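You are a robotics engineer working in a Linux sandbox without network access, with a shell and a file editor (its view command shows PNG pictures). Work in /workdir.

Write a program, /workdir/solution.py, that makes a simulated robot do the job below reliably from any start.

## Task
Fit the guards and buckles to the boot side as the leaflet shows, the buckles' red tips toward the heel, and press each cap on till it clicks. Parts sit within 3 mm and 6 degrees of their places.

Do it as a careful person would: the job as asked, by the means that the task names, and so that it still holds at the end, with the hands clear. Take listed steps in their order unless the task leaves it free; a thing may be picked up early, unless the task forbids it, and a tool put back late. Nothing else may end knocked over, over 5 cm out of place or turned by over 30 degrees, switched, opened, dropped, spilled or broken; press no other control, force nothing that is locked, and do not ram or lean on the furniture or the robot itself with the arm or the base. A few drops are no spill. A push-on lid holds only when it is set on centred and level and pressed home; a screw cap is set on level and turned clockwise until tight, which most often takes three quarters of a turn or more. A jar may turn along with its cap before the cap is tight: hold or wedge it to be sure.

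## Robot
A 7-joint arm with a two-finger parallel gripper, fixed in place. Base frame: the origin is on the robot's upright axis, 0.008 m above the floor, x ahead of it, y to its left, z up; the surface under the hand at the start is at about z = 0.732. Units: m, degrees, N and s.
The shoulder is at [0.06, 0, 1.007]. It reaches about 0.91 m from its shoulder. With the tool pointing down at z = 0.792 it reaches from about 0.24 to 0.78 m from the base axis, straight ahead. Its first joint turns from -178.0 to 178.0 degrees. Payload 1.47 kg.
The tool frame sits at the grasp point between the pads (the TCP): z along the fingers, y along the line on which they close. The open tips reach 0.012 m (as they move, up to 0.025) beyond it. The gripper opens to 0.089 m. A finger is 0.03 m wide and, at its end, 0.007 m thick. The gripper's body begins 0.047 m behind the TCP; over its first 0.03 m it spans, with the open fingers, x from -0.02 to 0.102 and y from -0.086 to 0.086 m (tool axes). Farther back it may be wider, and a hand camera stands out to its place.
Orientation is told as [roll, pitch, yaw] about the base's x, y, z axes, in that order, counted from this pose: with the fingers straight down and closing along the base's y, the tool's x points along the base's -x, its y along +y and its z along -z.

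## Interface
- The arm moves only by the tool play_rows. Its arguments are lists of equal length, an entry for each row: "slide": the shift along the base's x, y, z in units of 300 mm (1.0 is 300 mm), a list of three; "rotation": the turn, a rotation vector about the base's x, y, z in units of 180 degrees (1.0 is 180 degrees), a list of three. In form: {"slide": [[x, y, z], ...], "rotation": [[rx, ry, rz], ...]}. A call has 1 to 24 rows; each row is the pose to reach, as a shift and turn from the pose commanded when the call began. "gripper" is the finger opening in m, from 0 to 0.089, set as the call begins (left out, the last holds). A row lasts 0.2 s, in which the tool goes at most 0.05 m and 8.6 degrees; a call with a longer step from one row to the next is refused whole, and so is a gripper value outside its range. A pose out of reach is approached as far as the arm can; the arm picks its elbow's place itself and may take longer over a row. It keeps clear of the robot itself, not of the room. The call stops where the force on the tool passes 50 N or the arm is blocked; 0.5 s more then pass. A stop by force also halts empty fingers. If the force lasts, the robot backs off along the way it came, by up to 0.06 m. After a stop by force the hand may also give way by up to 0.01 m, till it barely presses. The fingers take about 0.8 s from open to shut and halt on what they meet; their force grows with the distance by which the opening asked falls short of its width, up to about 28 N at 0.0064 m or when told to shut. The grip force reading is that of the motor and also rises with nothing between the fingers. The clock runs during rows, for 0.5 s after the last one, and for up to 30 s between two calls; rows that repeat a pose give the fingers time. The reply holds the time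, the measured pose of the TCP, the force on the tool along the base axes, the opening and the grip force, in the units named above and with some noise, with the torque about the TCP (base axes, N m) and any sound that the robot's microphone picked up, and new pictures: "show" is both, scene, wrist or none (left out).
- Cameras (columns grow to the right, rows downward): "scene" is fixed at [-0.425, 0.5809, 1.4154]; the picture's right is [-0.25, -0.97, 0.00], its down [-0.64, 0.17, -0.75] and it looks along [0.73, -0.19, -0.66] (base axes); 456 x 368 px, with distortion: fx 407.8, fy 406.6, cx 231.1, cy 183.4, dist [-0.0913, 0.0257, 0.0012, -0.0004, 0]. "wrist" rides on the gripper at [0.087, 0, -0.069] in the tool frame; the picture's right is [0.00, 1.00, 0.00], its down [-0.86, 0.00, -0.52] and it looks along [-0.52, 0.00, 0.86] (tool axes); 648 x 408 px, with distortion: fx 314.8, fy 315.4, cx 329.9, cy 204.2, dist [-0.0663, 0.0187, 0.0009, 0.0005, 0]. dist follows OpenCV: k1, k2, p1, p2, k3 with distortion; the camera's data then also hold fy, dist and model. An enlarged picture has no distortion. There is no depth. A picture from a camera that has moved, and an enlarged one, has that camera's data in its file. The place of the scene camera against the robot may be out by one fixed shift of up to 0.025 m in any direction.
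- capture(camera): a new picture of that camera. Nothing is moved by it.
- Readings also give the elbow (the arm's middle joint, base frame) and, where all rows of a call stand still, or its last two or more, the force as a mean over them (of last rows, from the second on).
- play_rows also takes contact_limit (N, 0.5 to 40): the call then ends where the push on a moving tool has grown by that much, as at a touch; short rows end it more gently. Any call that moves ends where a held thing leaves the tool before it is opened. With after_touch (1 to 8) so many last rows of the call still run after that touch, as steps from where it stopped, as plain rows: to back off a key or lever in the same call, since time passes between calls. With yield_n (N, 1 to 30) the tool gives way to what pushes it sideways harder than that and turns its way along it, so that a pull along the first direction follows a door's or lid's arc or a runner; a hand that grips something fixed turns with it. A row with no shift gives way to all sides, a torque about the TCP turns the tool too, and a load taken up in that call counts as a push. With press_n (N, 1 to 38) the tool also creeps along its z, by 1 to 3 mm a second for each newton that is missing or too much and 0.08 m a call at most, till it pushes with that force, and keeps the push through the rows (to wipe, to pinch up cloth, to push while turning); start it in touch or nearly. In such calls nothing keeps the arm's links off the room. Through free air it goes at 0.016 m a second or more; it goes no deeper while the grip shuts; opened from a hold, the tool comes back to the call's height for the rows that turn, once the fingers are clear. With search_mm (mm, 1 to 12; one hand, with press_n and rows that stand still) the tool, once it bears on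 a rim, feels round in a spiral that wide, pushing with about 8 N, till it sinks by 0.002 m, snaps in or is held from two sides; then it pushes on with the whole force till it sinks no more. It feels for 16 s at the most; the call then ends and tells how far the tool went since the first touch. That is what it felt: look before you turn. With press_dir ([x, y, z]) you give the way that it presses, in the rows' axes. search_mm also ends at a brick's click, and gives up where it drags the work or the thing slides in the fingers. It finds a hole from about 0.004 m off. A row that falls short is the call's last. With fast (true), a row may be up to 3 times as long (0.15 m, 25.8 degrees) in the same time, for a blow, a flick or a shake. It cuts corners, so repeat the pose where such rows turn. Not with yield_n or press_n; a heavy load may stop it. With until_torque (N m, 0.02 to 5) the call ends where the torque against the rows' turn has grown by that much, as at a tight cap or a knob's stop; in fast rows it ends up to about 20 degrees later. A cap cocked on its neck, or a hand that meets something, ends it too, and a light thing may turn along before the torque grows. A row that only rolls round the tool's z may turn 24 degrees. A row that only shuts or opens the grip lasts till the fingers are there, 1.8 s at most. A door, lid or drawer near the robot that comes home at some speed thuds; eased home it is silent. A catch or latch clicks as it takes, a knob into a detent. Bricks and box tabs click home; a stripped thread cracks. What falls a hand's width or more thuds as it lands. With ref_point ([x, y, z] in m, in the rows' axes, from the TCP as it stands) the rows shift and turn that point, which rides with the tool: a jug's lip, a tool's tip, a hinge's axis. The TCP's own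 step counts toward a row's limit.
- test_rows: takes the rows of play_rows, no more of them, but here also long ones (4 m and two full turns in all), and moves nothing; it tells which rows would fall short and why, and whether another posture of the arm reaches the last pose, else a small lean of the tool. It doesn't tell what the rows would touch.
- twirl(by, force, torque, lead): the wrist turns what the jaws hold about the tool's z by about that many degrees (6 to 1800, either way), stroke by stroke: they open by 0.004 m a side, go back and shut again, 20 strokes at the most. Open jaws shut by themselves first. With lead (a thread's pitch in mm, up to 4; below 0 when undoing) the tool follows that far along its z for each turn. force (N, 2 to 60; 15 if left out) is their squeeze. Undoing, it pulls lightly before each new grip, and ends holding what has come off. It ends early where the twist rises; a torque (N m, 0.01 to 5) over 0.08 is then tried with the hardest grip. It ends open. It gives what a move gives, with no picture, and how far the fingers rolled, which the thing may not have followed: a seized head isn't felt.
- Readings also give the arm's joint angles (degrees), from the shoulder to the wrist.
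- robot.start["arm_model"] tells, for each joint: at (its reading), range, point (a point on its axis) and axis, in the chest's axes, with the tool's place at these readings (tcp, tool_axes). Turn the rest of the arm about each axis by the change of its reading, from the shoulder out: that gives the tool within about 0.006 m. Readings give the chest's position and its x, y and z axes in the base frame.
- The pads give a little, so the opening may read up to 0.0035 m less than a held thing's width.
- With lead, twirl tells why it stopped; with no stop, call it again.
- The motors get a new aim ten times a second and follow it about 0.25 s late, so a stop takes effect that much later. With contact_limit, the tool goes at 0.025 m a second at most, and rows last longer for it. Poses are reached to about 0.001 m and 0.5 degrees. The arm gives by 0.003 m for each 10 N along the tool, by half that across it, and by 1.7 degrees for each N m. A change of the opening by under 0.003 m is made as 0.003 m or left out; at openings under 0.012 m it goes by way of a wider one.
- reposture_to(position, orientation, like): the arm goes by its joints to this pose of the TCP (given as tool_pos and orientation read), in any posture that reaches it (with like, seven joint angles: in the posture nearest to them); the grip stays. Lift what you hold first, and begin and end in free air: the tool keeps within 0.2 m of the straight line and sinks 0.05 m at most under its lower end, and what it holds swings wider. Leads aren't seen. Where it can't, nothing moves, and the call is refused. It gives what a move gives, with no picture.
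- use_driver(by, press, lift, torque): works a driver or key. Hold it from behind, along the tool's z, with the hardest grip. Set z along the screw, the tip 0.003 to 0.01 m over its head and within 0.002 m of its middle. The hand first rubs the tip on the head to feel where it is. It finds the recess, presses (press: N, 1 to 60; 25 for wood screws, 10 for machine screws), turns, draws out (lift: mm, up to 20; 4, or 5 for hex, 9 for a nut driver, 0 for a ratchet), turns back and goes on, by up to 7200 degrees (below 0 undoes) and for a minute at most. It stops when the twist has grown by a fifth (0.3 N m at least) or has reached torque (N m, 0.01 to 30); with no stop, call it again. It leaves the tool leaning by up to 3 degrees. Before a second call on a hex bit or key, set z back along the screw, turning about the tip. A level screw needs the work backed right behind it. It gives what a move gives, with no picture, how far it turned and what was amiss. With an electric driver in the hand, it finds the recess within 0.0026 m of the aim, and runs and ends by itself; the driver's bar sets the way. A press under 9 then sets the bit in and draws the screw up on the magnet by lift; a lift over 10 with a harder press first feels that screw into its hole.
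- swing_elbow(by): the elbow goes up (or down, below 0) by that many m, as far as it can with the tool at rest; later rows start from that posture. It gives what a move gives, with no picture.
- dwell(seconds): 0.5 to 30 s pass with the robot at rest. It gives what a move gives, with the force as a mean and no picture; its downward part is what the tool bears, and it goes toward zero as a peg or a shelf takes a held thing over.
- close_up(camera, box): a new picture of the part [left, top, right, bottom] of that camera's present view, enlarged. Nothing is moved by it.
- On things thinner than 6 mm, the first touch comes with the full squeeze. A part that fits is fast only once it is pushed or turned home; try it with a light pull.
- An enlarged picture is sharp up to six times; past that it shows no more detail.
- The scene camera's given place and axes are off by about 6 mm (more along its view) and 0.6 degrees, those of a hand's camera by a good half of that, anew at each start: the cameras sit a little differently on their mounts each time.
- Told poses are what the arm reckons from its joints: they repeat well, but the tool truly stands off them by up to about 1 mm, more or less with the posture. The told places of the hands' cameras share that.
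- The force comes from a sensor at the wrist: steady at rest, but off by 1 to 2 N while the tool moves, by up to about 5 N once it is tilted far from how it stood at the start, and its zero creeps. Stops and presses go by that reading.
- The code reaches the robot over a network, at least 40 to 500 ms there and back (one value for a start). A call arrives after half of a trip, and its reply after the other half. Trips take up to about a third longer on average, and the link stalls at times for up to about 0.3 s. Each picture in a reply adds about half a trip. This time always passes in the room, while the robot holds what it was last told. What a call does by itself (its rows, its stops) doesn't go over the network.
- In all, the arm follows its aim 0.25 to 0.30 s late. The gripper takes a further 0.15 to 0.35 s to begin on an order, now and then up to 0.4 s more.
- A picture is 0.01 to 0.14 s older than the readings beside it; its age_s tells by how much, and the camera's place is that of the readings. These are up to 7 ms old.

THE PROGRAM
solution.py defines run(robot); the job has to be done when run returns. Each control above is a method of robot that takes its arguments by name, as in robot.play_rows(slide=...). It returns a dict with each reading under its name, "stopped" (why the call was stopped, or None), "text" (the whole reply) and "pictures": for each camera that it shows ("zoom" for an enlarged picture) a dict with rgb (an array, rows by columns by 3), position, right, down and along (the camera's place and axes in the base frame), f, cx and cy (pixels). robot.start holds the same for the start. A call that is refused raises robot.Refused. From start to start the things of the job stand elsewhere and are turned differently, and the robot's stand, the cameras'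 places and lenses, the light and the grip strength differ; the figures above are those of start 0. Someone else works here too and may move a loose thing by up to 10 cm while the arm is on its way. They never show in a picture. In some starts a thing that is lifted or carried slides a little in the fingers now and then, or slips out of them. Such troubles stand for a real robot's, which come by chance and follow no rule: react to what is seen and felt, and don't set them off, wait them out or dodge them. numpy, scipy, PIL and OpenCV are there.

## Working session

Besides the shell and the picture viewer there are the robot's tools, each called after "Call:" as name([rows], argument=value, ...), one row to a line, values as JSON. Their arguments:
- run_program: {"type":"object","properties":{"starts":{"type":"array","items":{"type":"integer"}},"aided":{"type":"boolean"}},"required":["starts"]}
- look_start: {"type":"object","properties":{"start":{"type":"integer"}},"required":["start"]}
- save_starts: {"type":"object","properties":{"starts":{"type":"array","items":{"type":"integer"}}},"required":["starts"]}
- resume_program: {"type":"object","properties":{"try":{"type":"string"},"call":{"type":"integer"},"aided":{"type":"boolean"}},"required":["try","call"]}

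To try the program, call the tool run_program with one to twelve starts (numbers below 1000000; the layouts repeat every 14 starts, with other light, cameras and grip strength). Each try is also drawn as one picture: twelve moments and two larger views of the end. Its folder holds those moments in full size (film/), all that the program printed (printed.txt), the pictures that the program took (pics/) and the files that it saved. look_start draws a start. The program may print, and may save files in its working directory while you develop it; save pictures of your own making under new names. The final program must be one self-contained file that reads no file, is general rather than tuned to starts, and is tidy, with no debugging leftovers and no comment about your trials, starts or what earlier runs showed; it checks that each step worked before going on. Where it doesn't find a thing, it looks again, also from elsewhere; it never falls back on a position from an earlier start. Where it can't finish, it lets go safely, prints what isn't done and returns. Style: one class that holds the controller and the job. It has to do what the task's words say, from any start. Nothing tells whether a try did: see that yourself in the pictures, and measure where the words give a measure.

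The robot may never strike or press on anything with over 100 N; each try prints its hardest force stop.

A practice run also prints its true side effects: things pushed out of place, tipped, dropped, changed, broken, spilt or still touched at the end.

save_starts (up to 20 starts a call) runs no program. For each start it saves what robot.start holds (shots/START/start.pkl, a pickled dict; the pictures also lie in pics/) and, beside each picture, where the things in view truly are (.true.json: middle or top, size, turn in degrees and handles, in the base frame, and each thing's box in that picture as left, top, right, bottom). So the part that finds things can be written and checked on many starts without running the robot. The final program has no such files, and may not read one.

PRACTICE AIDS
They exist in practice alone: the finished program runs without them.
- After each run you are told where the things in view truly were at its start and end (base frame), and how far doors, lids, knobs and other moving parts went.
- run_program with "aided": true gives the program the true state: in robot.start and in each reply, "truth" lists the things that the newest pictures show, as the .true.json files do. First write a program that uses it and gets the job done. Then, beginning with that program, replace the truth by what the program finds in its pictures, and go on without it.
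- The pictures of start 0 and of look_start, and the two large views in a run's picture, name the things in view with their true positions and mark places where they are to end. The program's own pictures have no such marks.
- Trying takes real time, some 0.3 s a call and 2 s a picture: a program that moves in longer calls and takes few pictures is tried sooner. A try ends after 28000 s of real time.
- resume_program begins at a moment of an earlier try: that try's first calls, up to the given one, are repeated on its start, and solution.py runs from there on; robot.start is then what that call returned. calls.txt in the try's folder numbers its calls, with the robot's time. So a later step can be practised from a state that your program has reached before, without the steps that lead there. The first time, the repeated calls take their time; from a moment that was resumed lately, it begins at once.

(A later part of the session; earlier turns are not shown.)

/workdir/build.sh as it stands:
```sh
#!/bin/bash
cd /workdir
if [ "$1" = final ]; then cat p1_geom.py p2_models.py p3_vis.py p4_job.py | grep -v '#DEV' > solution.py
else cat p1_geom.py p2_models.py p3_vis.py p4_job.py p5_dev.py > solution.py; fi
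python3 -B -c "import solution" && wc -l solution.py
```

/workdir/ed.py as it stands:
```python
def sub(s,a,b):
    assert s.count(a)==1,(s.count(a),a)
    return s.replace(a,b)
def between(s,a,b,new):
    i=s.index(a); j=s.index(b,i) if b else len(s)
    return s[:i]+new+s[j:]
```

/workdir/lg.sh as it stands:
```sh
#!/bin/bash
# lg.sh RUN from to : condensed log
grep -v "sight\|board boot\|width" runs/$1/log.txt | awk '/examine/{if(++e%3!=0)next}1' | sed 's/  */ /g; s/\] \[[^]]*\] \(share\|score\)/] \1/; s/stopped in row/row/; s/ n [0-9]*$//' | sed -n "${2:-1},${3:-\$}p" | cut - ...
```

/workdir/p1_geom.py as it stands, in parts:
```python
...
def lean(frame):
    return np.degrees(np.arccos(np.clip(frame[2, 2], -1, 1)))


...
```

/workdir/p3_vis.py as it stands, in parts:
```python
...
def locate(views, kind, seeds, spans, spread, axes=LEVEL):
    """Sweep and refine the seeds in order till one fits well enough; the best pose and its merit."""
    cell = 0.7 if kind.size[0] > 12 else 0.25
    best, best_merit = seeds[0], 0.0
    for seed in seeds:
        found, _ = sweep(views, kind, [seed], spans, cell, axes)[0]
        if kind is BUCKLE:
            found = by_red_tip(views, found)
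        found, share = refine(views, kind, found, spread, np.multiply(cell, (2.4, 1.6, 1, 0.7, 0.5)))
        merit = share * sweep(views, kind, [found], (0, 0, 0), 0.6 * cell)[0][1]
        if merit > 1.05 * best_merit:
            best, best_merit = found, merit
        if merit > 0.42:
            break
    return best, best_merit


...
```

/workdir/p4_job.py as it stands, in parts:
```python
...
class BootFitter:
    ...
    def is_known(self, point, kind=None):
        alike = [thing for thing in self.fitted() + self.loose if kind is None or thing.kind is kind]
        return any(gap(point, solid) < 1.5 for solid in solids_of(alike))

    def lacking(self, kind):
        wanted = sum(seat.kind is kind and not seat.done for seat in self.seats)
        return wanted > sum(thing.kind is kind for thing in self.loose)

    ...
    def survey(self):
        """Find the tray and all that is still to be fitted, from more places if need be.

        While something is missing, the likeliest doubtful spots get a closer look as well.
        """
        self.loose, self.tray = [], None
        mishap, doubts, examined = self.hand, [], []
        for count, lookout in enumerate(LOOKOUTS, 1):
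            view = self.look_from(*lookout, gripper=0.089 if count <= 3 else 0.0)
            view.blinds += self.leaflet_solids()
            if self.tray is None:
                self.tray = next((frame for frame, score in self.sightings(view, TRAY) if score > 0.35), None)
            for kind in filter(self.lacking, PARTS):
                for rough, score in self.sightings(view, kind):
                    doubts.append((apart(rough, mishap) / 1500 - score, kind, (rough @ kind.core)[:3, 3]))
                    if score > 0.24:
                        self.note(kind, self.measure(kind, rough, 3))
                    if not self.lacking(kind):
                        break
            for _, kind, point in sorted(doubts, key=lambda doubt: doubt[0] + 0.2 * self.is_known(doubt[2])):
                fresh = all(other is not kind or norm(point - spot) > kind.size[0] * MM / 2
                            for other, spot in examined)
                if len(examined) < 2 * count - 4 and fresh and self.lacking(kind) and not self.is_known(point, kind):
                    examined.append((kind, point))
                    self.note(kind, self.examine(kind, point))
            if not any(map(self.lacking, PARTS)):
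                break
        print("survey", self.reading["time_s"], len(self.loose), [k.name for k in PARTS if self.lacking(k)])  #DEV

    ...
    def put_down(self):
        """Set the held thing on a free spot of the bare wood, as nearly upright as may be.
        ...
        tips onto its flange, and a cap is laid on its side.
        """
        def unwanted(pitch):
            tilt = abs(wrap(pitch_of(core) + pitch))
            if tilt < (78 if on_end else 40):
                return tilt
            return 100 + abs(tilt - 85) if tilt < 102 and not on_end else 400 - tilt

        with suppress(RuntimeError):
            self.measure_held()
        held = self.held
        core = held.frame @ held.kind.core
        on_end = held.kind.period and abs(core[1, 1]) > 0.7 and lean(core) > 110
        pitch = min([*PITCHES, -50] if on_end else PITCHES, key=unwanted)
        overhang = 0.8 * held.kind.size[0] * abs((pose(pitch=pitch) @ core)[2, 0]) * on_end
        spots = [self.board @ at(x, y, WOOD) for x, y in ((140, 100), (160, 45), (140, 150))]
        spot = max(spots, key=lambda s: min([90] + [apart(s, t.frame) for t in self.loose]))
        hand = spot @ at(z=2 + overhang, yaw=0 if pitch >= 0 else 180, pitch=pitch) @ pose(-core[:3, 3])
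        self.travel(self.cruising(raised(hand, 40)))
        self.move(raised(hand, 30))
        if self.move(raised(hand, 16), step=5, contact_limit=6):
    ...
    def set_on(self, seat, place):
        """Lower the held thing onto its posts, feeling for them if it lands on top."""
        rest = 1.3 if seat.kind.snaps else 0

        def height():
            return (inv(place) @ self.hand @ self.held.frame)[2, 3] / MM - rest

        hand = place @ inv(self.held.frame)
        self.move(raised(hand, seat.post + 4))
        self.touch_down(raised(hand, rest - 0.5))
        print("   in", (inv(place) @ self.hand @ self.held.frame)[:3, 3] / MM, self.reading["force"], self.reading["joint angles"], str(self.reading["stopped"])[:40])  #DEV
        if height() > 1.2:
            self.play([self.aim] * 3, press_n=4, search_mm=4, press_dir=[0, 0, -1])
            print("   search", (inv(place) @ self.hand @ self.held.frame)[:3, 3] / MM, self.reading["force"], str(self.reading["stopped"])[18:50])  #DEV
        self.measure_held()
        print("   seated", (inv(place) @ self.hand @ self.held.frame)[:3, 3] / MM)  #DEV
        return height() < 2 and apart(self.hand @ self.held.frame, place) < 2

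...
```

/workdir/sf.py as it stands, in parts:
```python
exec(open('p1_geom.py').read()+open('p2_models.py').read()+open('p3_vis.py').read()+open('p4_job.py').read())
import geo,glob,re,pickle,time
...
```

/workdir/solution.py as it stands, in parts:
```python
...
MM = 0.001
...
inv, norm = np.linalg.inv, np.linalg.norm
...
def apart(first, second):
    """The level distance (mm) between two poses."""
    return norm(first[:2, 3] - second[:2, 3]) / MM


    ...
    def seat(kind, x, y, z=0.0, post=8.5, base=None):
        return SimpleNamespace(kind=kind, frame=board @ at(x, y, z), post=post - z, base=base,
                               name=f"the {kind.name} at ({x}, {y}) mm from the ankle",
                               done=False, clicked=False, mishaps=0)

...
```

```bash
cd /workdir && cat t2.out; ./lg.sh 037_start139 | grep -v "brass cap\|red cap\|ankle\| down \|seated"
```

```text
022_start8 white toe slider 0.80 [118.5 -68.3   6.2] 9 |  63s
023_start0 brass cap 0.64 [150.6 100.9   6.8] 180 |  34s
020_start10 brass cap 0.64 [  59.  -103.5    4. ] 90 |  31s
030_start113 brass cap 0.56 [148.1  97.3   4. ] 90 | was 0.18 [145.3  97.6  -0.3] 24 45s
029_start121 brass cap 0.63 [145.3  99.7   3.5] 87 | was 0.63 [145.3  99.7   3.5] 88 52s
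029_start121 brass cap 0.79 [143.9 100.4  -2.2] 0 | was 0.79 [143.9 100.5  -2.2] 1 43s
027_start121 brass cap 0.71 [246.  -17.2  -7.4] 180 | was 0.71 [246.1 -17.3  -7.3] 180 33s
027_start121 brass cap 0.68 [140.4 107.1   6.9] 180 | was 0.68 [140.4 107.1   6.9] 180 53s
027_start121 brass cap 0.66 [146.6 102.7   7. ] 180 | was 0.66 [146.6 102.6   6.7] 179 62s
027_start121 brass cap 0.80 [140.6  96.8  -2.2] 0 | was 0.79 [140.7  96.8  -2.1] 0 31s
027_start121 brass cap 0.78 [140.7  96.4  -2.2] 0 | was 0.78 [140.8  96.4  -2.3] 0 35s
027_start113 brass cap 0.63 [-48.5 157.3   9.8] 180 | was 0.63 [-48.5 157.6   9.9] 178 32s
027_start113 brass cap 0.63 [-45.2 153.1  10.2] 171 | was 0.63 [-45.4 153.2  10. ] 170 40s
027_start113 brass cap 0.63 [-42.1 151.2  10.4] 164 | was 0.64 [-42.  151.4  10.4] 164 54s
027_start113 brass cap 0.63 [-42.3 151.1  10.2] 164 | was 0.63 [-42.4 151.2  10. ] 164 48s
027_start113 brass cap 0.58 [-40.4 147.2  10.1] 180 | was 0.58 [-40.5 147.1  10.1] 179 51s
027_start119 white toe slider 0.05 [-89.8 166.8  11. ] 58 | was 0.04 [-102.   149.4  -10.7] 27 104s
027_start119 white toe slider 0.12 [-155.4   39.2  -18.6] 2 | was 0.12 [-154.4   38.7  -17.7] 1 79s
027_start119 brass cap 0.85 [ -8.4 -63.5   5.7] 0 | was 0.85 [ -8.4 -63.7   5.7] 0 29s
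027_start119 brass cap 0.52 [196.6 -46.6   3.9] 90 | was 0.49 [196.4 -46.5   4. ] 90 35s
027_start119 brass cap 0.77 [140.1  96.4  -2.4] 0 | was 0.77 [140.2  96.5  -2.4] 1 44s
027_start117 buckle 0.44 [-140.4  112.    -6.9] 90 | was 0.23 [-139.3  111.9   -6.6] 90 76s
027_start117 buckle 0.13 [-32.2 -68.8   0. ] 4 | was 0.13 [-32.  -68.6   1. ] 4 61s
pick white toe slider 51.7 [-89. -0. 0.] [ 0. 0. -20.09] 36 7.6
 [0] c3 measure white toe slider: at [-185.8 234.8 -17.9] 91 lean 0 d [-0.3 0. 0.9] score 0.82
 [1] c8 held white toe slider: at [-185.7 234.6 33.7] 92 lean 0 d [ 0.4 -0.1 0.4] score 0.63
 put [-0.58 0.46 10.03] 1 0 [-0.2, 0.0, 0.7] [-63.3, 46.2, 72.8, 127.0, -58.3, 53.9, -49.1]
 elbow False [-83.5, 40.6, 110.9, 135.8, -41.2, 67.7, -43.7] [17.9, -12.5, 0.7, 138.7, 0.2, 53.7, -76.8]
pick white toe slider 80.4 [ 0. 60. -0.] [ 10.67 0. -22.59] 36 86.6
 [2] c19 measure white toe slider: at [140.3 100.4 -2.7] 180 lean 1 d [-0.3 -0.4 0.3] score 0.64
OVERTURNED white toe slider
== call 30 seat 0 white toe slider 108.5
no white toe slider was found; looking again
 [3] c34 measure white toe slider: at [217. 125.6 -3. ] 103 lean 0 d [ 0. -0.8 -0. ] score 0.01
 [4] c37 measure white toe slider: at [-93.1 -14.7 -3. ] 70 lean 0 d [ 1.3 1.6 -0. ] score 0.02
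 [5] c38 measure white toe slider: at [296.3 225.1 -18. ] 20 lean 0 d [0. 0. 0.] score 0.00
 [6] c39 measure white toe slider: at [193.9 100.8 -1.7] 3 lean 4 d [0.1 0.6 1.2] score 0.19
 [7] c40 measure white toe slider: at [193.4 -98.9 -0. ] 0 lean 0 d [2.3 4.1 0. ] score 0.03
 [8] c44 measure white toe slider: at [-101.8 161.2 -3. ] 90 lean 0 d [-0.2 -2.7 0. ] score 0.08
 [9] c45 measure white toe slider: at [-360.1 210. -17.9] 68 lean 1 d [-0. 0.5 0.1] score 0.06
 [10] c46 measure white toe slider: at [-243.8 -74.2 -18. ] 68 lean 1 d [-0.9 0.3 -0. ] score 0.16
 [11] c47 measure white toe slider: at [-397.1 20.6 -18.1] 72 lean 0 d [ 2.7 -0.5 -0.1] score 0.04
 [12] c48 measure white toe slider: at [-256.8 111.6 -18. ] 133 lean 0 d [-0. 0.3 -0. ] score 0.08
 [15] c54 examine white toe slider: at [189.8 99.5 11.2] -16 lean 180 d [-4.1 -0.8 4.2] score 0.84
survey 140.9 1 []
== call 54 seat 0 white toe slider 140.9
pick white toe slider 140.9 [ 3. 60. -0.] [ 12.83 -0. -23.84] 36 62.1
 [16] c56 measure white toe slider: at [190.3 99.3 11.2] 5 lean 180 d [-0.5 -0.2 0.1] score 0.58
 [17] c61 held white toe slider: at [190.2 99.3 48.5] -54 lean 179 d [-0.2 0.3 -0.2] score 0.38
 put [-0.11 0.6 46.35] 69 50 [-0.5, 0.1, 0.0] [-12.6, 27.4, -4.4, 116.5, 50.9, 70.8, 34.6]
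pick white toe slider 199.4 [180. 0. 0.] [ -0. 0. -20.09] 36 6.5
 [18] c71 measure white toe slider: at [141.9 100.9 -2.9] 180 lean 0 d [-1.9 -0.9 0.1] score 0.19
 [21] c77 examine white toe slider: at [165.8 100.8 -2.6] 180 lean 0 d [25.8 0.8 -9.6] score 0.71
pick white toe slider 210.7 [-0. -0. -0.] [ -0. -0. -20.09] 36 6.5
 [22] c84 held white toe slider: at [131.6 -64.4 32.5] 180 lean 0 d [ 0. -0.1 -0.3] score 0.77
 in [ 0.23 -0.62 0.15] [-0.2, 0.1, 0.5] [-0.1, -11.7, 10.0, 164.7, 4.5, 27.0, -89.6] None
 [23] c88 held white toe slider: at [131.5 -64.7 0.7] 180 lean 0 d [0.1 0.3 0.6] score 0.76
 [24] c92 measure white toe slider: at [131.4 -64.7 0.4] 0 lean 0 d [-0.6 0.3 0.4] score 0.80
 [25] c97 measure blue heel guard: at [182.5 -69. -0.1] 167 lean 0 d [-1.2 -0.2 -0.1] score 0.03
 [26] c101 measure blue heel guard: at [-399.7 27.6 -17.8] 72 lean 1 d [-0.8 0.8 0.2] score 0.65
survey 273.9 1 []
pick blue heel guard 273.9 [-108. 0. 0.] [ 0. 0. -19.95] 42 7.1
 [27] c103 measure blue heel guard: at [-399.3 27.7 -17.9] 72 lean 0 d [ 0.2 -0.4 -0. ] score 0.80
 [28] c108 held blue heel guard: at [-399.1 28.1 32.8] 72 lean 0 d [0.2 0. 0.4] score 0.68
 put [-0.26 0.42 9.62] 0 0 [-0.3, -0.3, 0.8] [-66.0, 56.1, 78.4, 125.9, -66.4, 62.5, -44.7]
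 elbow False [-78.6, 49.6, 109.3, 134.9, -48.5, 73.8, -37.9] [18.3, -12.6, 0.4, 138.8, 0.2, 53.7, -76.7]
pick blue heel guard 302.7 [-0. 60. -0.] [ 10.67 -0. -22.45] 42 86.6
 [29] c119 measure blue heel guard: at [139.9 100.6 -3.4] 180 lean 1 d [ 0.1 -0.6 -0.4] score 0.70
OVERTURNED blue heel guard
== call 130 seat 1 blue heel guard 331.1
no blue heel guard was found; looking again
 [30] c134 measure blue heel guard: at [209.8 82.2 -3. ] 84 lean 0 d [-1.3 -0.2 0. ] score 0.04
 [31] c137 measure blue heel guard: at [190.8 95. -1.3] 152 lean 5 d [ 0.4 -0.3 1.6] score 0.17
 [32] c138 measure blue heel guard: at [182.5 -69.1 -0.1] 168 lean 0 d [-1. -0.1 -0.1] score 0.03
 [33] c142 measure blue heel guard: at [-107.4 -167.7 -18. ] 21 lean 0 d [-0.1 0.2 0. ] score 0.01
 [36] c148 examine blue heel guard: at [186.8 93.9 11.2] 95 lean 180 d [-4.2 -0.5 4.2] score 0.71
survey 361.1 1 []
== call 148 seat 1 blue heel guard 361.1
pick blue heel guard 361.1 [-26. 60. 0.] [ 12.83 0. -23.7 ] 42 61.8
 [37] c150 measure blue heel guard: at [187. 93.5 10.6] -42 lean 179 d [-0.4 -0.3 0.6] score 0.68
 [38] c155 held blue heel guard: at [187.3 93.4 48.2] 151 lean 180 d [-0.3 0.1 -0.3] score 0.50
 put [-0.39 0.05 37.2 ] 70 50 [-0.4, -0.2, 0.7] [-12.7, 28.4, -4.1, 116.7, 51.3, 69.8, 33.8]
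pick blue heel guard 417.9 [-180. 0. 0.] [ 0. 0. -19.95] 42 6.5
 [39] c165 measure blue heel guard: at [146.6 100.1 -3.3] 180 lean 1 d [-6.6 -0. -0.3] score 0.13
 [42] c171 examine blue heel guard: at [162. 100.4 -2.6] 180 lean 0 d [22. 0.4 -9.6] score 0.74
pick blue heel guard 428.8 [-0. -0. -0.] [ -0. -0. -19.95] 42 6.5
 [43] c178 held blue heel guard: at [-35.6 -64.2 32.1] 180 lean 0 d [ 0.3 0.1 -0.1] score 0.84
 in [-0.31 -0.53 0.54] [0.1, -0.2, 0.9] [12.9, -2.3, 25.1, 154.5, 1.2, 27.6, -58.3] row 14: the force on the tool
 [44] c182 held blue heel guard: at [-34.4 -63.6 0.5] 180 lean 0 d [0.1 0.1 0. ] score 0.74
 [45] c186 measure blue heel guard: at [-34.6 -63.6 0.3] 0 lean 1 d [0.4 0.4 0.3] score 0.85
 [46] c191 measure buckle: at [298. -38.2 1. ] 150 lean 178 d [-0.2 0.2 -0. ] score 0.34
 [47] c195 measure buckle: at [-356.7 218.4 -18.1] 68 lean 0 d [-0.7 0.9 -0.1] score 0.59
survey 497.6 1 []
pick buckle 497.6 [-22. 15. 0.] [ 6.71 0. -21.75] 47 75.4
 [48] c197 measure buckle: at [-356.5 218.4 -18.1] 68 lean 0 d [ 0.1 -0.2 -0. ] score 0.62
 [49] c202 held buckle: at [-356.2 219.1 28.8] 69 lean 1 d [ 0.7 -0.7 -1.7] score 0.60
 put [-0.29 0.35 7.53] 1 15 [0.1, 0.0, 0.5] [-73.3, 61.1, 78.3, 126.5, -58.0, 55.4, -56.1]
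 elbow False [-80.2, 46.3, 109.7, 135.3, -46.0, 71.4, -40.0] [17.1, -12.5, 1.5, 138.9, 0.5, 53.5, -76.9]
pick buckle 528.9 [-90. 60. 0.] [ 10.67 -0. -22.6 ] 34.5 87.3
 [50] c213 measure buckle: at [138.8 100. -3.2] 90 lean 0 d [-0. 1.2 -0.2] score 0.70
OVERTURNED buckle
 elbow False [50.0, -14.5, -30.2, 138.7, -8.8, 54.1, -69.4] [18.5, -12.5, 0.2, 138.7, 0.1, 53.7, -76.6]
 [51] c231 measure buckle: at [194.5 100.4 11.5] 179 lean 176 d [-0.3 0.2 0.5] score 0.85
 [52] c235 measure buckle: at [-258.7 113.4 -18.3] 130 lean 0 d [-0.2 0.7 -0.2] score 0.63
 [53] c236 measure buckle: at [-243.4 -76.7 -18. ] 68 lean 0 d [-0.7 0.5 0.1] score 0.74
 [56] c242 examine buckle: at [194.1 99.7 12.2] -173 lean 176 d [-0.1 -0.5 5.2] score 0.71
survey 593.3 3 []
== call 242 seat 2 buckle 593.3
pick buckle 593.3 [ 0. 60. -0.] [ 10.67 0. -22.6 ] 34.5 52.3
 [57] c244 measure buckle: at [194.4 100.5 12.3] 171 lean 176 d [-0.4 0.9 -0. ] score 0.70
 [58] c249 held buckle: at [194.9 101.4 50.1] 25 lean 180 d [-0.4 0. -0.1] score 0.56
 put [-0.11 -0. 37.94] 70 50 [-0.5, 0.1, 0.4] [-30.2, 28.8, 15.1, 117.7, 44.0, 64.1, 38.5]
pick buckle 649.2 [-180. 0. 0.] [ 0. 0. -20.1] 34.5 6.5
 [59] c259 measure buckle: at [143.4 99.9 -3.6] 180 lean 1 d [-3.4 0.2 -0.6] score 0.04
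 [62] c265 examine buckle: at [164.3 100.3 -2.8] -180 lean 0 d [24.3 0.3 -9.8] score 0.69
pick buckle 660.5 [ 0. -0. -0.] [ 0. 0. -20.1] 34.5 6.5
 [63] c273 held buckle: at [ -6.3 165. 32.8] 0 lean 0 d [-0.2 0. 0.1] score 0.71
 in [-0.22 0.11 -0.08] [0.2, -0.1, 0.5] [17.3, 28.1, 5.1, 111.1, -3.9, 40.9, 109.0] None
 [64] c277 held buckle: at [ -6.5 165.1 0.2] 0 lean 0 d [-0.2 -0. 0.1] score 0.54
 [65] c281 measure buckle: at [ -6.4 165.2 0.3] 0 lean 0 d [-0.4 0.2 0.3] score 0.62
== call 281 seat 3 buckle 712.9
pick buckle 712.9 [-112. 0. 0.] [ -0. 0. -20.1] 34.5 6.8
 [66] c283 measure buckle: at [-243. -76.8 -18.2] 68 lean 0 d [ 0.1 -0.4 -0.2] score 0.68
 [67] c289 held buckle: at [ -5.7 117.3 33.1] 0 lean 0 d [-0.3 -0. 0.1] score 0.68
 in [-0.02 0.16 -0.22] [0.2, 0.4, 0.8] [19.2, 21.3, 4.4, 122.1, -2.5, 36.7, 109.8] None
 [68] c293 held buckle: at [ -5.7 117.2 0.3] 0 lean 0 d [ 0.5 -0. 0.5] score 0.50
 [69] c297 measure buckle: at [ -5.9 117.3 0.3] 0 lean 0 d [0.1 0.3 0.3] score 0.65
== call 297 seat 4 buckle 733.9
pick buckle 733.9 [-50. -0. 0.] [ 0. 0. -20.1] 34.5 7.6
 [70] c299 measure buckle: at [-258.4 113.2 -18.1] 130 lean 0 d [-0.3 -0.1 0.1] score 0.73
 [71] c305 held buckle: at [-6. 69.3 32.8] 0 lean 1 d [ 0.2 0.3 -0.1] score 0.70
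 in [-0.01 -0.1 -0.27] [0.2, 0.3, -0.2] [17.9, 14.8, 7.4, 132.0, -3.2, 33.9, 112.1] None
 [72] c309 held buckle: at [-5.9 68.7 0.3] 0 lean 0 d [-0.1 0.2 0.5] score 0.56
 [73] c313 measure buckle: at [-6. 68.7 0.3] 0 lean 0 d [-0. -0.3 0.3] score 0.64
DONE xxxxx
```

```bash
cd /workdir && python3 - <<'P'
from ed import *
s=open('p3_vis.py').read()
s=sub(s,"""0.6 * cell)[0][1]
""","""0.6 * cell)[0][1]
        if kind.period and lean(found) > 135:
            merit *= 0.7  # a bare underside has few edges, so other things resemble it sooner
""")
open('p3_vis.py','w').write(s)
P
./lg.sh 035_start145 | awk '/seat 15/{f=1} f' | grep -v "measure brass\|measure red" | head -120
```

```text
== call 425 seat 15 yellow ankle pad 721.9
pick yellow ankle pad 721.9 [150. -0. -0.] [ -0. -0. -19.09] 66 6.5
 [115] c427 measure yellow ankle pad: at [283.5 274. -18.2] 0 lean 0 d [-0.6 0.4 0. ] score 0.95
 down [-0.2 0.03 -0.34] [-18.3, 49.5, -13.5, 77.8, 12.7, 54.1, 98.7] None
 [116] c433 held yellow ankle pad: at [ 1.4 -0.5 38.5] -180 lean 1 d [-1.3 0. 1.4] score 0.76
 in [-0. 0.38 23.33] [0.6, -0.1, 0.0] [7.1, -1.5, -1.7, 147.9, 0.5, 33.1, 108.6] row 6: the force on the tool 
 search [-0.92 0.31 0.73] [1.2, 0.2, 0.2] it sank and bears again, or is h
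 [117] c438 held yellow ankle pad: at [ 1.8 -0.3 2.4] 180 lean 3 d [-1. 0.4 1.8] score 0.71
 seated [-1.88 0.66 2.51]
 [118] c441 held yellow ankle pad: at [-0.5 0.6 40.7] -180 lean 1 d [ 0.1 0.1 -0. ] score 0.75
 in [-0.23 -0.35 23.89] [0.2, -0.1, -0.2] [6.9, -1.1, -2.5, 147.5, 5.5, 33.3, 103.0] row 7: the force on the tool 
 search [-1.09 0.22 2.99] [0.7, -0.2, 0.6] it sank and bears again, or is h
 [119] c446 held yellow ankle pad: at [ 0.8 -0.1 3.3] 180 lean 1 d [ 0. -0. 0.3] score 0.69
 seated [-1.06 0.17 3.24]
 [120] c449 held yellow ankle pad: at [ 0.1 0.6 40.1] 180 lean 1 d [-0.2 0.2 -0.4] score 0.76
 in [ 0.24 0.05 24.59] [0.4, -0.4, 0.0] [6.8, -0.7, -2.8, 146.8, 7.2, 34.4, 101.4] row 5: the force on the tool 
 search [-1.07 0.62 3.79] [0.1, -0.2, 0.1] it sank and bears again, or is h
 [121] c454 held yellow ankle pad: at [0.9 0.1 4. ] -180 lean 1 d [-0.1 -0.5 0.2] score 0.70
 seated [-1.14 0.11 4. ]
 [122] c457 held yellow ankle pad: at [ 0.6 0.1 40.4] -180 lean 0 d [-0.3 0.2 0.1] score 0.75
 in [-0.11 -0.04 24. ] [0.2, -0.1, -0.3] [6.7, -0.5, -3.3, 146.6, 9.5, 34.7, 98.9] row 5: the force on the tool 
 search [-1.18 -0.15 4.4 ] [0.3, -0.3, -0.2] it sank and bears again, or is h
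 [123] c462 held yellow ankle pad: at [1.6 0.3 5.5] -180 lean 5 d [-0.5 -0.1 1.1] score 0.68
 seated [-1.66 -0.29 5.51]
 [124] c463 held yellow ankle pad: at [1.6 0.3 5.5] -180 lean 5 d [ 0.1 -0.1 -0. ] score 0.69
 put [-0.06 0.01 10.74] 3 10 [0.5, -0.2, -0.2] [-6.7, 16.1, -12.2, 129.3, 21.9, 38.0, 66.9]
pick yellow ankle pad 805.8 [180. 0. -0.] [ 0. -0. -19.09] 66 6.4
 [125] c473 measure yellow ankle pad: at [138.2 100.8 -3.3] 180 lean 0 d [ 1.8 -0.8 -0.3] score 0.91
 down [-0.13 -0.39 0.22] [-1.1, 15.8, -14.2, 130.8, 6.9, 34.1, 83.1] None
 [126] c479 held yellow ankle pad: at [ 1.9 -0.7 39.1] 180 lean 1 d [-2.2 0.4 1.8] score 0.76
 in [ 0.05 0.46 24.47] [0.5, -0.1, 0.0] [11.3, -1.5, -5.9, 147.5, 1.2, 33.5, 107.9] row 5: the force on the tool 
 search [-1.52 0.03 1.18] [0.2, -0.4, 0.4] it sank and bears again, or is h
 [127] c484 held yellow ankle pad: at [ 1.7 -0. 3. ] -180 lean 4 d [-0.4 0. 1.7] score 0.70
 seated [-1.93 0.04 2.93]
 [128] c487 held yellow ankle pad: at [-1. 0.4 41. ] -180 lean 0 d [ 0.2 -0. -0.3] score 0.75
 in [ 0.24 -0.19 24.06] [0.5, -0.2, -0.2] [11.0, -1.4, -7.0, 148.1, 7.4, 32.4, 101.1] row 5: the force on the tool 
 search [-0.98 0.23 3.57] [0.5, -0.4, 0.7] it sank and bears again, or is h
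 [129] c492 held yellow ankle pad: at [0.9 0. 4.1] 180 lean 2 d [-0.4 -0.1 0.5] score 0.70
 seated [-1.38 0.11 4.06]
 [130] c495 held yellow ankle pad: at [ 0.3 -0.1 40.5] -180 lean 0 d [-0.5 -0.1 0.1] score 0.76
 in [-0.13 -0.22 24.3 ] [0.0, -0.4, -0.1] [11.0, -1.1, -7.3, 147.7, 9.4, 33.1, 99.1] row 6: the force on the tool 
 STOP 855.8 row 3: the held thing left the tool; the commanded pose is now the measured one 44.8 None [-0.2 0.29 38.71]
 search [-1.17 -0.03 18. ] [1.6, -0.1, -0.8] the held thing left the tool; th
 [131] c500 held yellow ankle pad: at [ 2.1 -0.4 21.9] 179 lean 17 d [-1. 0.4 3.9] score 0.65
 seated [-2.13 0.46 21.93]
the yellow ankle pad wouldn't go onto its post; looking again
 [132] c501 held yellow ankle pad: at [ 2.1 -0.5 22.2] 179 lean 17 d [-0.2 0.1 0.3] score 0.65
 put [-0.18 -0.41 16.29] 4 20 [0.1, 0.0, -0.2] [-5.9, 18.4, -17.6, 126.3, 36.3, 46.1, 52.6]
 [134] c514 measure grey ankle disc: at [379.7 155. -17.9] 0 lean 0 d [0.2 0.4 0.1] score 0.79
 [135] c517 measure yellow ankle pad: at [138.3 101.3 -3.1] 0 lean 0 d [ 0.5 0.4 -0.1] score 0.94
survey 881.9 3 []
== call 517 seat 15 yellow ankle pad 881.9
pick yellow ankle pad 881.9 [ 0. -0. 0.] [ 0. -0. -19.09] 66 6.5
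 [136] c519 measure yellow ankle pad: at [138.3 101.7 -3. ] 0 lean 0 d [-0. 0.4 0.1] score 0.94
 down [ 0.03 0.33 -0.19] [4.2, 16.4, -19.4, 130.5, 9.4, 34.4, -99.1] None
 [137] c525 held yellow ankle pad: at [-1.2 -0.5 38.9] 0 lean 1 d [-0.8 0.4 1.3] score 0.76
 in [0.04 0.74 1.48] [0.7, -0.2, 0.6] [16.2, 2.6, -10.7, 147.8, 0.0, 29.9, -71.0] row 6: the force on the tool 
 search [-0.8 0.68 0.77] [0.1, 0.4, 0.6] it sank and bears again, or is h
 [138] c531 held yellow ankle pad: at [-0.7 0.7 1.5] 0 lean 1 d [ 0.1 -0.2 0.8] score 0.66
 seated [-0.75 0.47 1.58]
 [139] c535 measure yellow ankle pad: at [0.7 0.5 0.1] 0 lean 0 d [0.7 0.5 0.1] score 0.79
== call 535 seat 16 grey ankle disc 918.1
 [140] c537 measure yellow ankle pad: at [0.7 0.5 0.1] 0 lean 0 d [0.7 0.5 0.1] score 0.79
pick grey ankle disc 920.2 [-45. 0. 0.] [ 0. -0. -18.44] 70 6.4
 [141] c539 measure grey ankle disc: at [380.1 155.2 -17.7] 0 lean 0 d [0.3 0.2 0.2] score 0.79
 down [-0.07 0.02 -0.43] [-18.0, 37.7, -25.2, 102.0, 21.5, 45.1, -85.5] None
 [142] c545 held grey ankle disc: at [-0.3 -0.3 38.2] 0 lean 0 d [ 0.1 0.4 -0.3] score 0.78
 in [-0.05 0.68 0.04] [0.5, -0.4, 0.1] [13.2, 1.1, -7.7, 148.0, -0.1, 30.6, -71.4] None
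 [143] c549 held grey ankle disc: at [-0.4 0.9 8.5] 0 lean 0 d [-0.5 -0.2 0.6] score 0.70
 seated [-0.5 0.44 0.66]
 [144] c553 measure grey ankle disc: at [-0.4 0.8 7.9] 0 lean 0 d [-0.4 0.8 -0.1] score 0.87
== call 553 seat 17 red cap 948.2
 [145] c555 measure grey ankle disc: at [-0.4 1. 8.1] 0 lean 0 d [-0.4 1. 0.1] score 0.88
pick red cap 950.3 [-104. 0. 0.] [ 0. 0. -21.5] 34 6.9
 down [-0.04 -0.01 -0.22] [-20.8, 25.6, -32.4, 122.1, 22.4, 37.9, -40.9] None
 [147] c563 held red cap: at [ 0.3 0.4 35. ] 0 lean 0 d [ 0.4 0.3 -0.4] score 0.74
 in [0.4 0.48 3.42] [0.5, -0.5, 0.2] [14.5, -1.8, -9.3, 147.5, 0.1, 33.9, -71.7] row 8: the force on the tool 
 search [1.01 0.55 1.52] [0.8, -0.3, 1.1] it sank and bears again, or is h
 [148] c568 held red cap: at [ 0.3 0.6 19.7] 0 lean 1 d [-0.8 -0.3 -0.3] score 0.76
 seated [0.23 0.22 1.19]
 press [-0.18 0.12 -0.19] [0.3, -1.2, 15.9] None snap
DONE xxxxxxxxxxxxxxxxxx
```

```bash
cd /workdir && ./lg.sh 035_start141 | awk '/seat 6/{f=1} f' | grep -v "measure brass\|measure red\|ankle" | head -75; grep -c " put " runs/035_start*/log.txt
```

```text
== call 204 seat 6 buckle 295.1
pick buckle 295.1 [172. -5. -0.] [ -2.16 0. -20.81] 47 64.7
 [59] c206 measure buckle: at [-129.7 162. -17.9] -98 lean 0 d [-0.2 -0.3 0.2] score 0.46
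 down [ 0.1 -1.11 8.98] [39.8, 40.2, 15.6, 96.0, -8.2, 42.9, 118.5] row 6:
the fingers didn't get down to the buckle; looking again
 [70] c225 measure buckle: at [-36.8 -66.2 -0. ] -7 lean 0 d [ 2.6 0.5 -0. ] score 0.07
 [71] c229 measure buckle: at [-301.8 151.4 -18.1] 175 lean 0 d [ 0.5 -0.1 -0.1] score 0.72
 [72] c230 measure buckle: at [-306.8 52.3 -18.4] -101 lean 0 d [ 0.5 -1. -0.5] score 0.47
 [73] c231 measure buckle: at [-129.8 161.5 -18.1] -98 lean 0 d [ 0.4 -0.3 -0.1] score 0.76
survey 323.9 12 []
== call 231 seat 6 buckle 323.9
 elbow False [-42.8, -9.8, 76.7, 129.2, 12.0, 53.6, 79.6] [33.8, -2.0, 2.0, 129.2, 0.2, 52.8, 88.6]
pick buckle 330.8 [172. -0. -0.] [-11.5 -0. -19.7] 47 65.0
 [74] c235 measure buckle: at [-129.6 162.2 -18.2] -98 lean 0 d [-0.7 0.1 -0.1] score 0.51
 down [-0.1 0.17 0.18] [50.0, 42.5, 6.5, 91.5, -6.0, 46.5, 119.7] None
 [75] c240 held buckle: at [-130. 161.7 33.1] -98 lean 1 d [ 0.6 -0.3 0.2] score 0.64
 put [0.17 0.65 8.86] 1 0 [0.4, -0.3, 0.6] [-6.1, 32.0, 34.0, 114.2, -26.9, 41.5, -82.4]
pick buckle 357.0 [-90. 0. -0.] [ 0. -0. -20.1] 34.5 7.4
 [76] c250 measure buckle: at [139.5 99.5 -3.1] 90 lean 0 d [-0.5 0.5 -0.1] score 0.78
 down [ 0.03 0.07 -0.72] [8.8, 28.1, 19.2, 115.3, -13.9, 39.0, -0.1] None
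 STOP 367.3 row 1: the held thing left the tool; the commanded pose is now the measured one 11.2 None [139.54 99.1 62.38]
the buckle slipped out of the fingers; looking again
 [87] c270 measure buckle: at [142.6 101.1 -3. ] 93 lean 0 d [ 0.4 -0.3 -0. ] score 0.75
 [88] c271 measure buckle: at [-36.1 -66.2 0.1] -7 lean 1 d [ 2.8 -0. 0.1] score 0.09
 [89] c272 measure buckle: at [-11.2 -78.1 0. ] 79 lean 0 d [-0.1 0.1 0.1] score 0.02
 [90] c276 measure buckle: at [-306.8 52.3 -18.4] -101 lean 0 d [ 0.6 -1. -0.5] score 0.46
 [91] c277 measure buckle: at [-301.7 151.6 -18.3] 175 lean 0 d [ 0.5 -0.1 -0.3] score 0.70
survey 386.8 12 []
== call 277 seat 6 buckle 386.8
pick buckle 386.8 [-87. 0. -0.] [ -0. -0. -20.1] 34.5 7.9
 [92] c279 measure buckle: at [142.2 101.4 -3.1] 93 lean 0 d [ 0.3 0.3 -0.1] score 0.76
 down [ 0.4 -0.44 -0.03] [-3.6, 31.3, 32.4, 114.5, -25.0, 41.0, 4.0] None
 STOP 399.7 row 6: the held thing left the tool; the commanded pose is now the measured one 11.2 None [ 88.55 124.84 61.19]
the buckle slipped out of the fingers; looking again
 [103] c299 measure buckle: at [107.3 123.7 -3. ] 74 lean 0 d [ 0.4 -0.8 -0. ] score 0.75
 [104] c300 measure buckle: at [-40.5 -65.6 -0.1] -7 lean 1 d [-0. 0.2 -0.1] score 0.07
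 [105] c304 measure buckle: at [-301.6 151.8 -18.2] 175 lean 0 d [ 0.4 -0.1 -0.2] score 0.69
 [106] c305 measure buckle: at [-306.6 52.7 -18.3] -101 lean 0 d [ 0.5 -0.9 -0.3] score 0.45
survey 419.8 12 []
== call 305 seat 6 buckle 419.8
pick buckle 419.8 [-106. 0. -0.] [ 0. -0. -20.1] 34.5 7.7
 [107] c307 measure buckle: at [107.2 123.8 -3. ] 74 lean 0 d [0.1 0.1 0. ] score 0.77
 down [ 0.33 -0.42 -0.18] [2.2, 33.9, 31.4, 110.1, -25.4, 42.7, 27.3] None
 [108] c313 held buckle: at [ -6.7 164.5 33. ] 0 lean 0 d [-0.2 -0.1 -0.4] score 0.73
 in [ 0.19 0.19 -0.52] [0.5, -0.2, 0.0] [26.3, 37.3, 19.1, 99.4, -16.5, 45.9, 106.2] None
 [109] c317 held buckle: at [ -6. 164.9 0.1] 0 lean 0 d [0.1 0.2 0.6] score 0.59
 seated [0.28 0.39 0.1 ]
 [110] c321 measure buckle: at [ -6.1 164.7 -0.2] 0 lean 0 d [-0.1 -0.3 -0.2] score 0.62
== call 321 seat 7 buckle 444.3
pick buckle 444.3 [-101. 0. -0.] [ -0. 0. -20.1] 34.5 7.0
 [111] c323 measure buckle: at [-306.2 52.4 -18. ] -101 lean 0 d [0.1 0.5 0.4] score 0.73
 down [ 0.35 0.05 -0.3 ] [44.3, 45.3, 36.0, 96.9, -33.5, 49.0, 69.1] None
 STOP 456.6 row 11: the held thing left the tool; the commanded pose is now the measured one 11.6 None [-78.39 100.93 62.11]
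the buckle slipped out of the fingers; looking again
 elbow False [-59.9, 15.7, 99.0, 128.8, -19.2, 55.1, -76.2] [37.1, -1.9, -1.2, 129.1, -0.1, 53.0, -91.0]
 [122] c345 measure buckle: at [-35.5 -65. -0.1] -4 lean 1 d [ 4. 1.2 -0. ] score 0.09
 [123] c346 measure buckle: at [-16.3 -60.7 -0.1] 10 lean 0 d [-1.2 1.1 -0. ] score 0.03
 [124] c350 measure buckle: at [-301.7 151.9 -18.3] 175 lean 0 d [ 0.5 -0.2 -0.3] score 0.69
 [127] c356 examine buckle: at [-145.7 85.6 -7.3] -50 lean 90 d [10.9 -0.5 0.7] score 0.49
survey 491.0 11 []
== call 356 seat 7 buckle 491.0
pick buckle 491.0 [40. 0. 0.] [ 11.5 -0. -19.7] 47 16.3
 [128] c358 measure buckle: at [-145.5 85.8 -7.6] -50 lean 90 d [-0.1 -0.3 -0.3] score 0.64
 down [-0.04 -0.06 0.18] [9.6, 49.3, 57.7, 109.5, -53.0, 53.3, -72.5] None
 [129] c363 held buckle: at [-145.8 85. 41.8] -50 lean 89 d [ 0.3 -0.1 0.1] score 0.67
 put [-0.4 0.3 12.81] 29 60 [0.1, -0.5, 0.7] [-38.9, 78.8, 65.8, 88.7, -13.0, 72.2, -107.1]
pick buckle 536.3 [-90. 0. -0.] [ 0. 0. -20.1] 34.5 7.4
 [130] c372 measure buckle: at [141.5 100.1 -3.1] -90 lean 0 d [-0.1 1.5 -0.1] score 0.78
 down [ 0.32 0.7 -0.62] [-9.0, 33.5, 38.4, 114.1, -30.6, 42.7, 10.5] None
 [131] c378 held buckle: at [ -5.6 116.8 33.5] 0 lean 0 d [ 0.1 0.2 -0.1] score 0.69
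 in [ 0.05 0.26 -0.4 ] [0.8, -0.4, 1.2] [-4.9, 44.0, 54.2, 109.5, -46.0, 51.5, -54.5] None
 [132] c382 held buckle: at [ -6.3 117.1 -0.1] 0 lean 0 d [-0.2 -0. 0.3] score 0.56
 seated [-0.2 0.26 -0.11]
 [133] c386 measure buckle: at [ -6.3 117.1 -0.1] 0 lean 0 d [-0.3 0.1 -0.1] score 0.69
== call 386 seat 8 buckle 559.7
runs/035_start138/log.txt:0
runs/035_start139/log.txt:2
runs/035_start140/log.txt:1
runs/035_start141/log.txt:4
runs/035_start142/log.txt:1
runs/035_start143/log.txt:2
runs/035_start144/log.txt:4
runs/035_start145/log.txt:2
runs/035_start146/log.txt:1
runs/035_start147/log.txt:1
runs/035_start148/log.txt:2
runs/035_start149/log.txt:3
```

```bash
cd /workdir && python3 - <<'P'
from ed import *
s=open('p4_job.py').read()
s=sub(s,"return height() < 2 and apart(self.hand @ self.held.frame, place) < 2","return height() < max(2, seat.post / 3) and apart(self.hand @ self.held.frame, place) < 2.5")
s=sub(s,"""        with suppress(RuntimeError):
            if self.held:
                self.put_down()
        with suppress(RuntimeError):
""","""        with suppress(RuntimeError, self.robot.Refused):
            if self.held:
                self.put_down()
        with suppress(RuntimeError):
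""")
s=sub(s,"""                fresh = all(other is not kind or norm(point - spot) > kind.size[0] * MM / 2
                            for other, spot in examined)
                if len(examined) < 2 * count - 4 and fresh and self.lacking(kind) and not self.is_known(point, kind):
""","""                fresh = not self.is_known(point, kind) and all(
                    other is not kind or norm(point - spot) > kind.size[0] * MM / 2 for other, spot in examined)
                if len(examined) < 2 * count - 4 and fresh and self.lacking(kind):
""")
open('p4_job.py','w').write(s)
P
./build.sh final; awk 'length>110{print FILENAME": "FNR": "length}' solution.py; python3 -m pyflakes solution.py 2>&1 | head; ./build.sh
```

```text
1161 solution.py
solution.py: 904: 112
solution.py: 1029: 111
python3.13: No module named pyflakes
1260 solution.py
```

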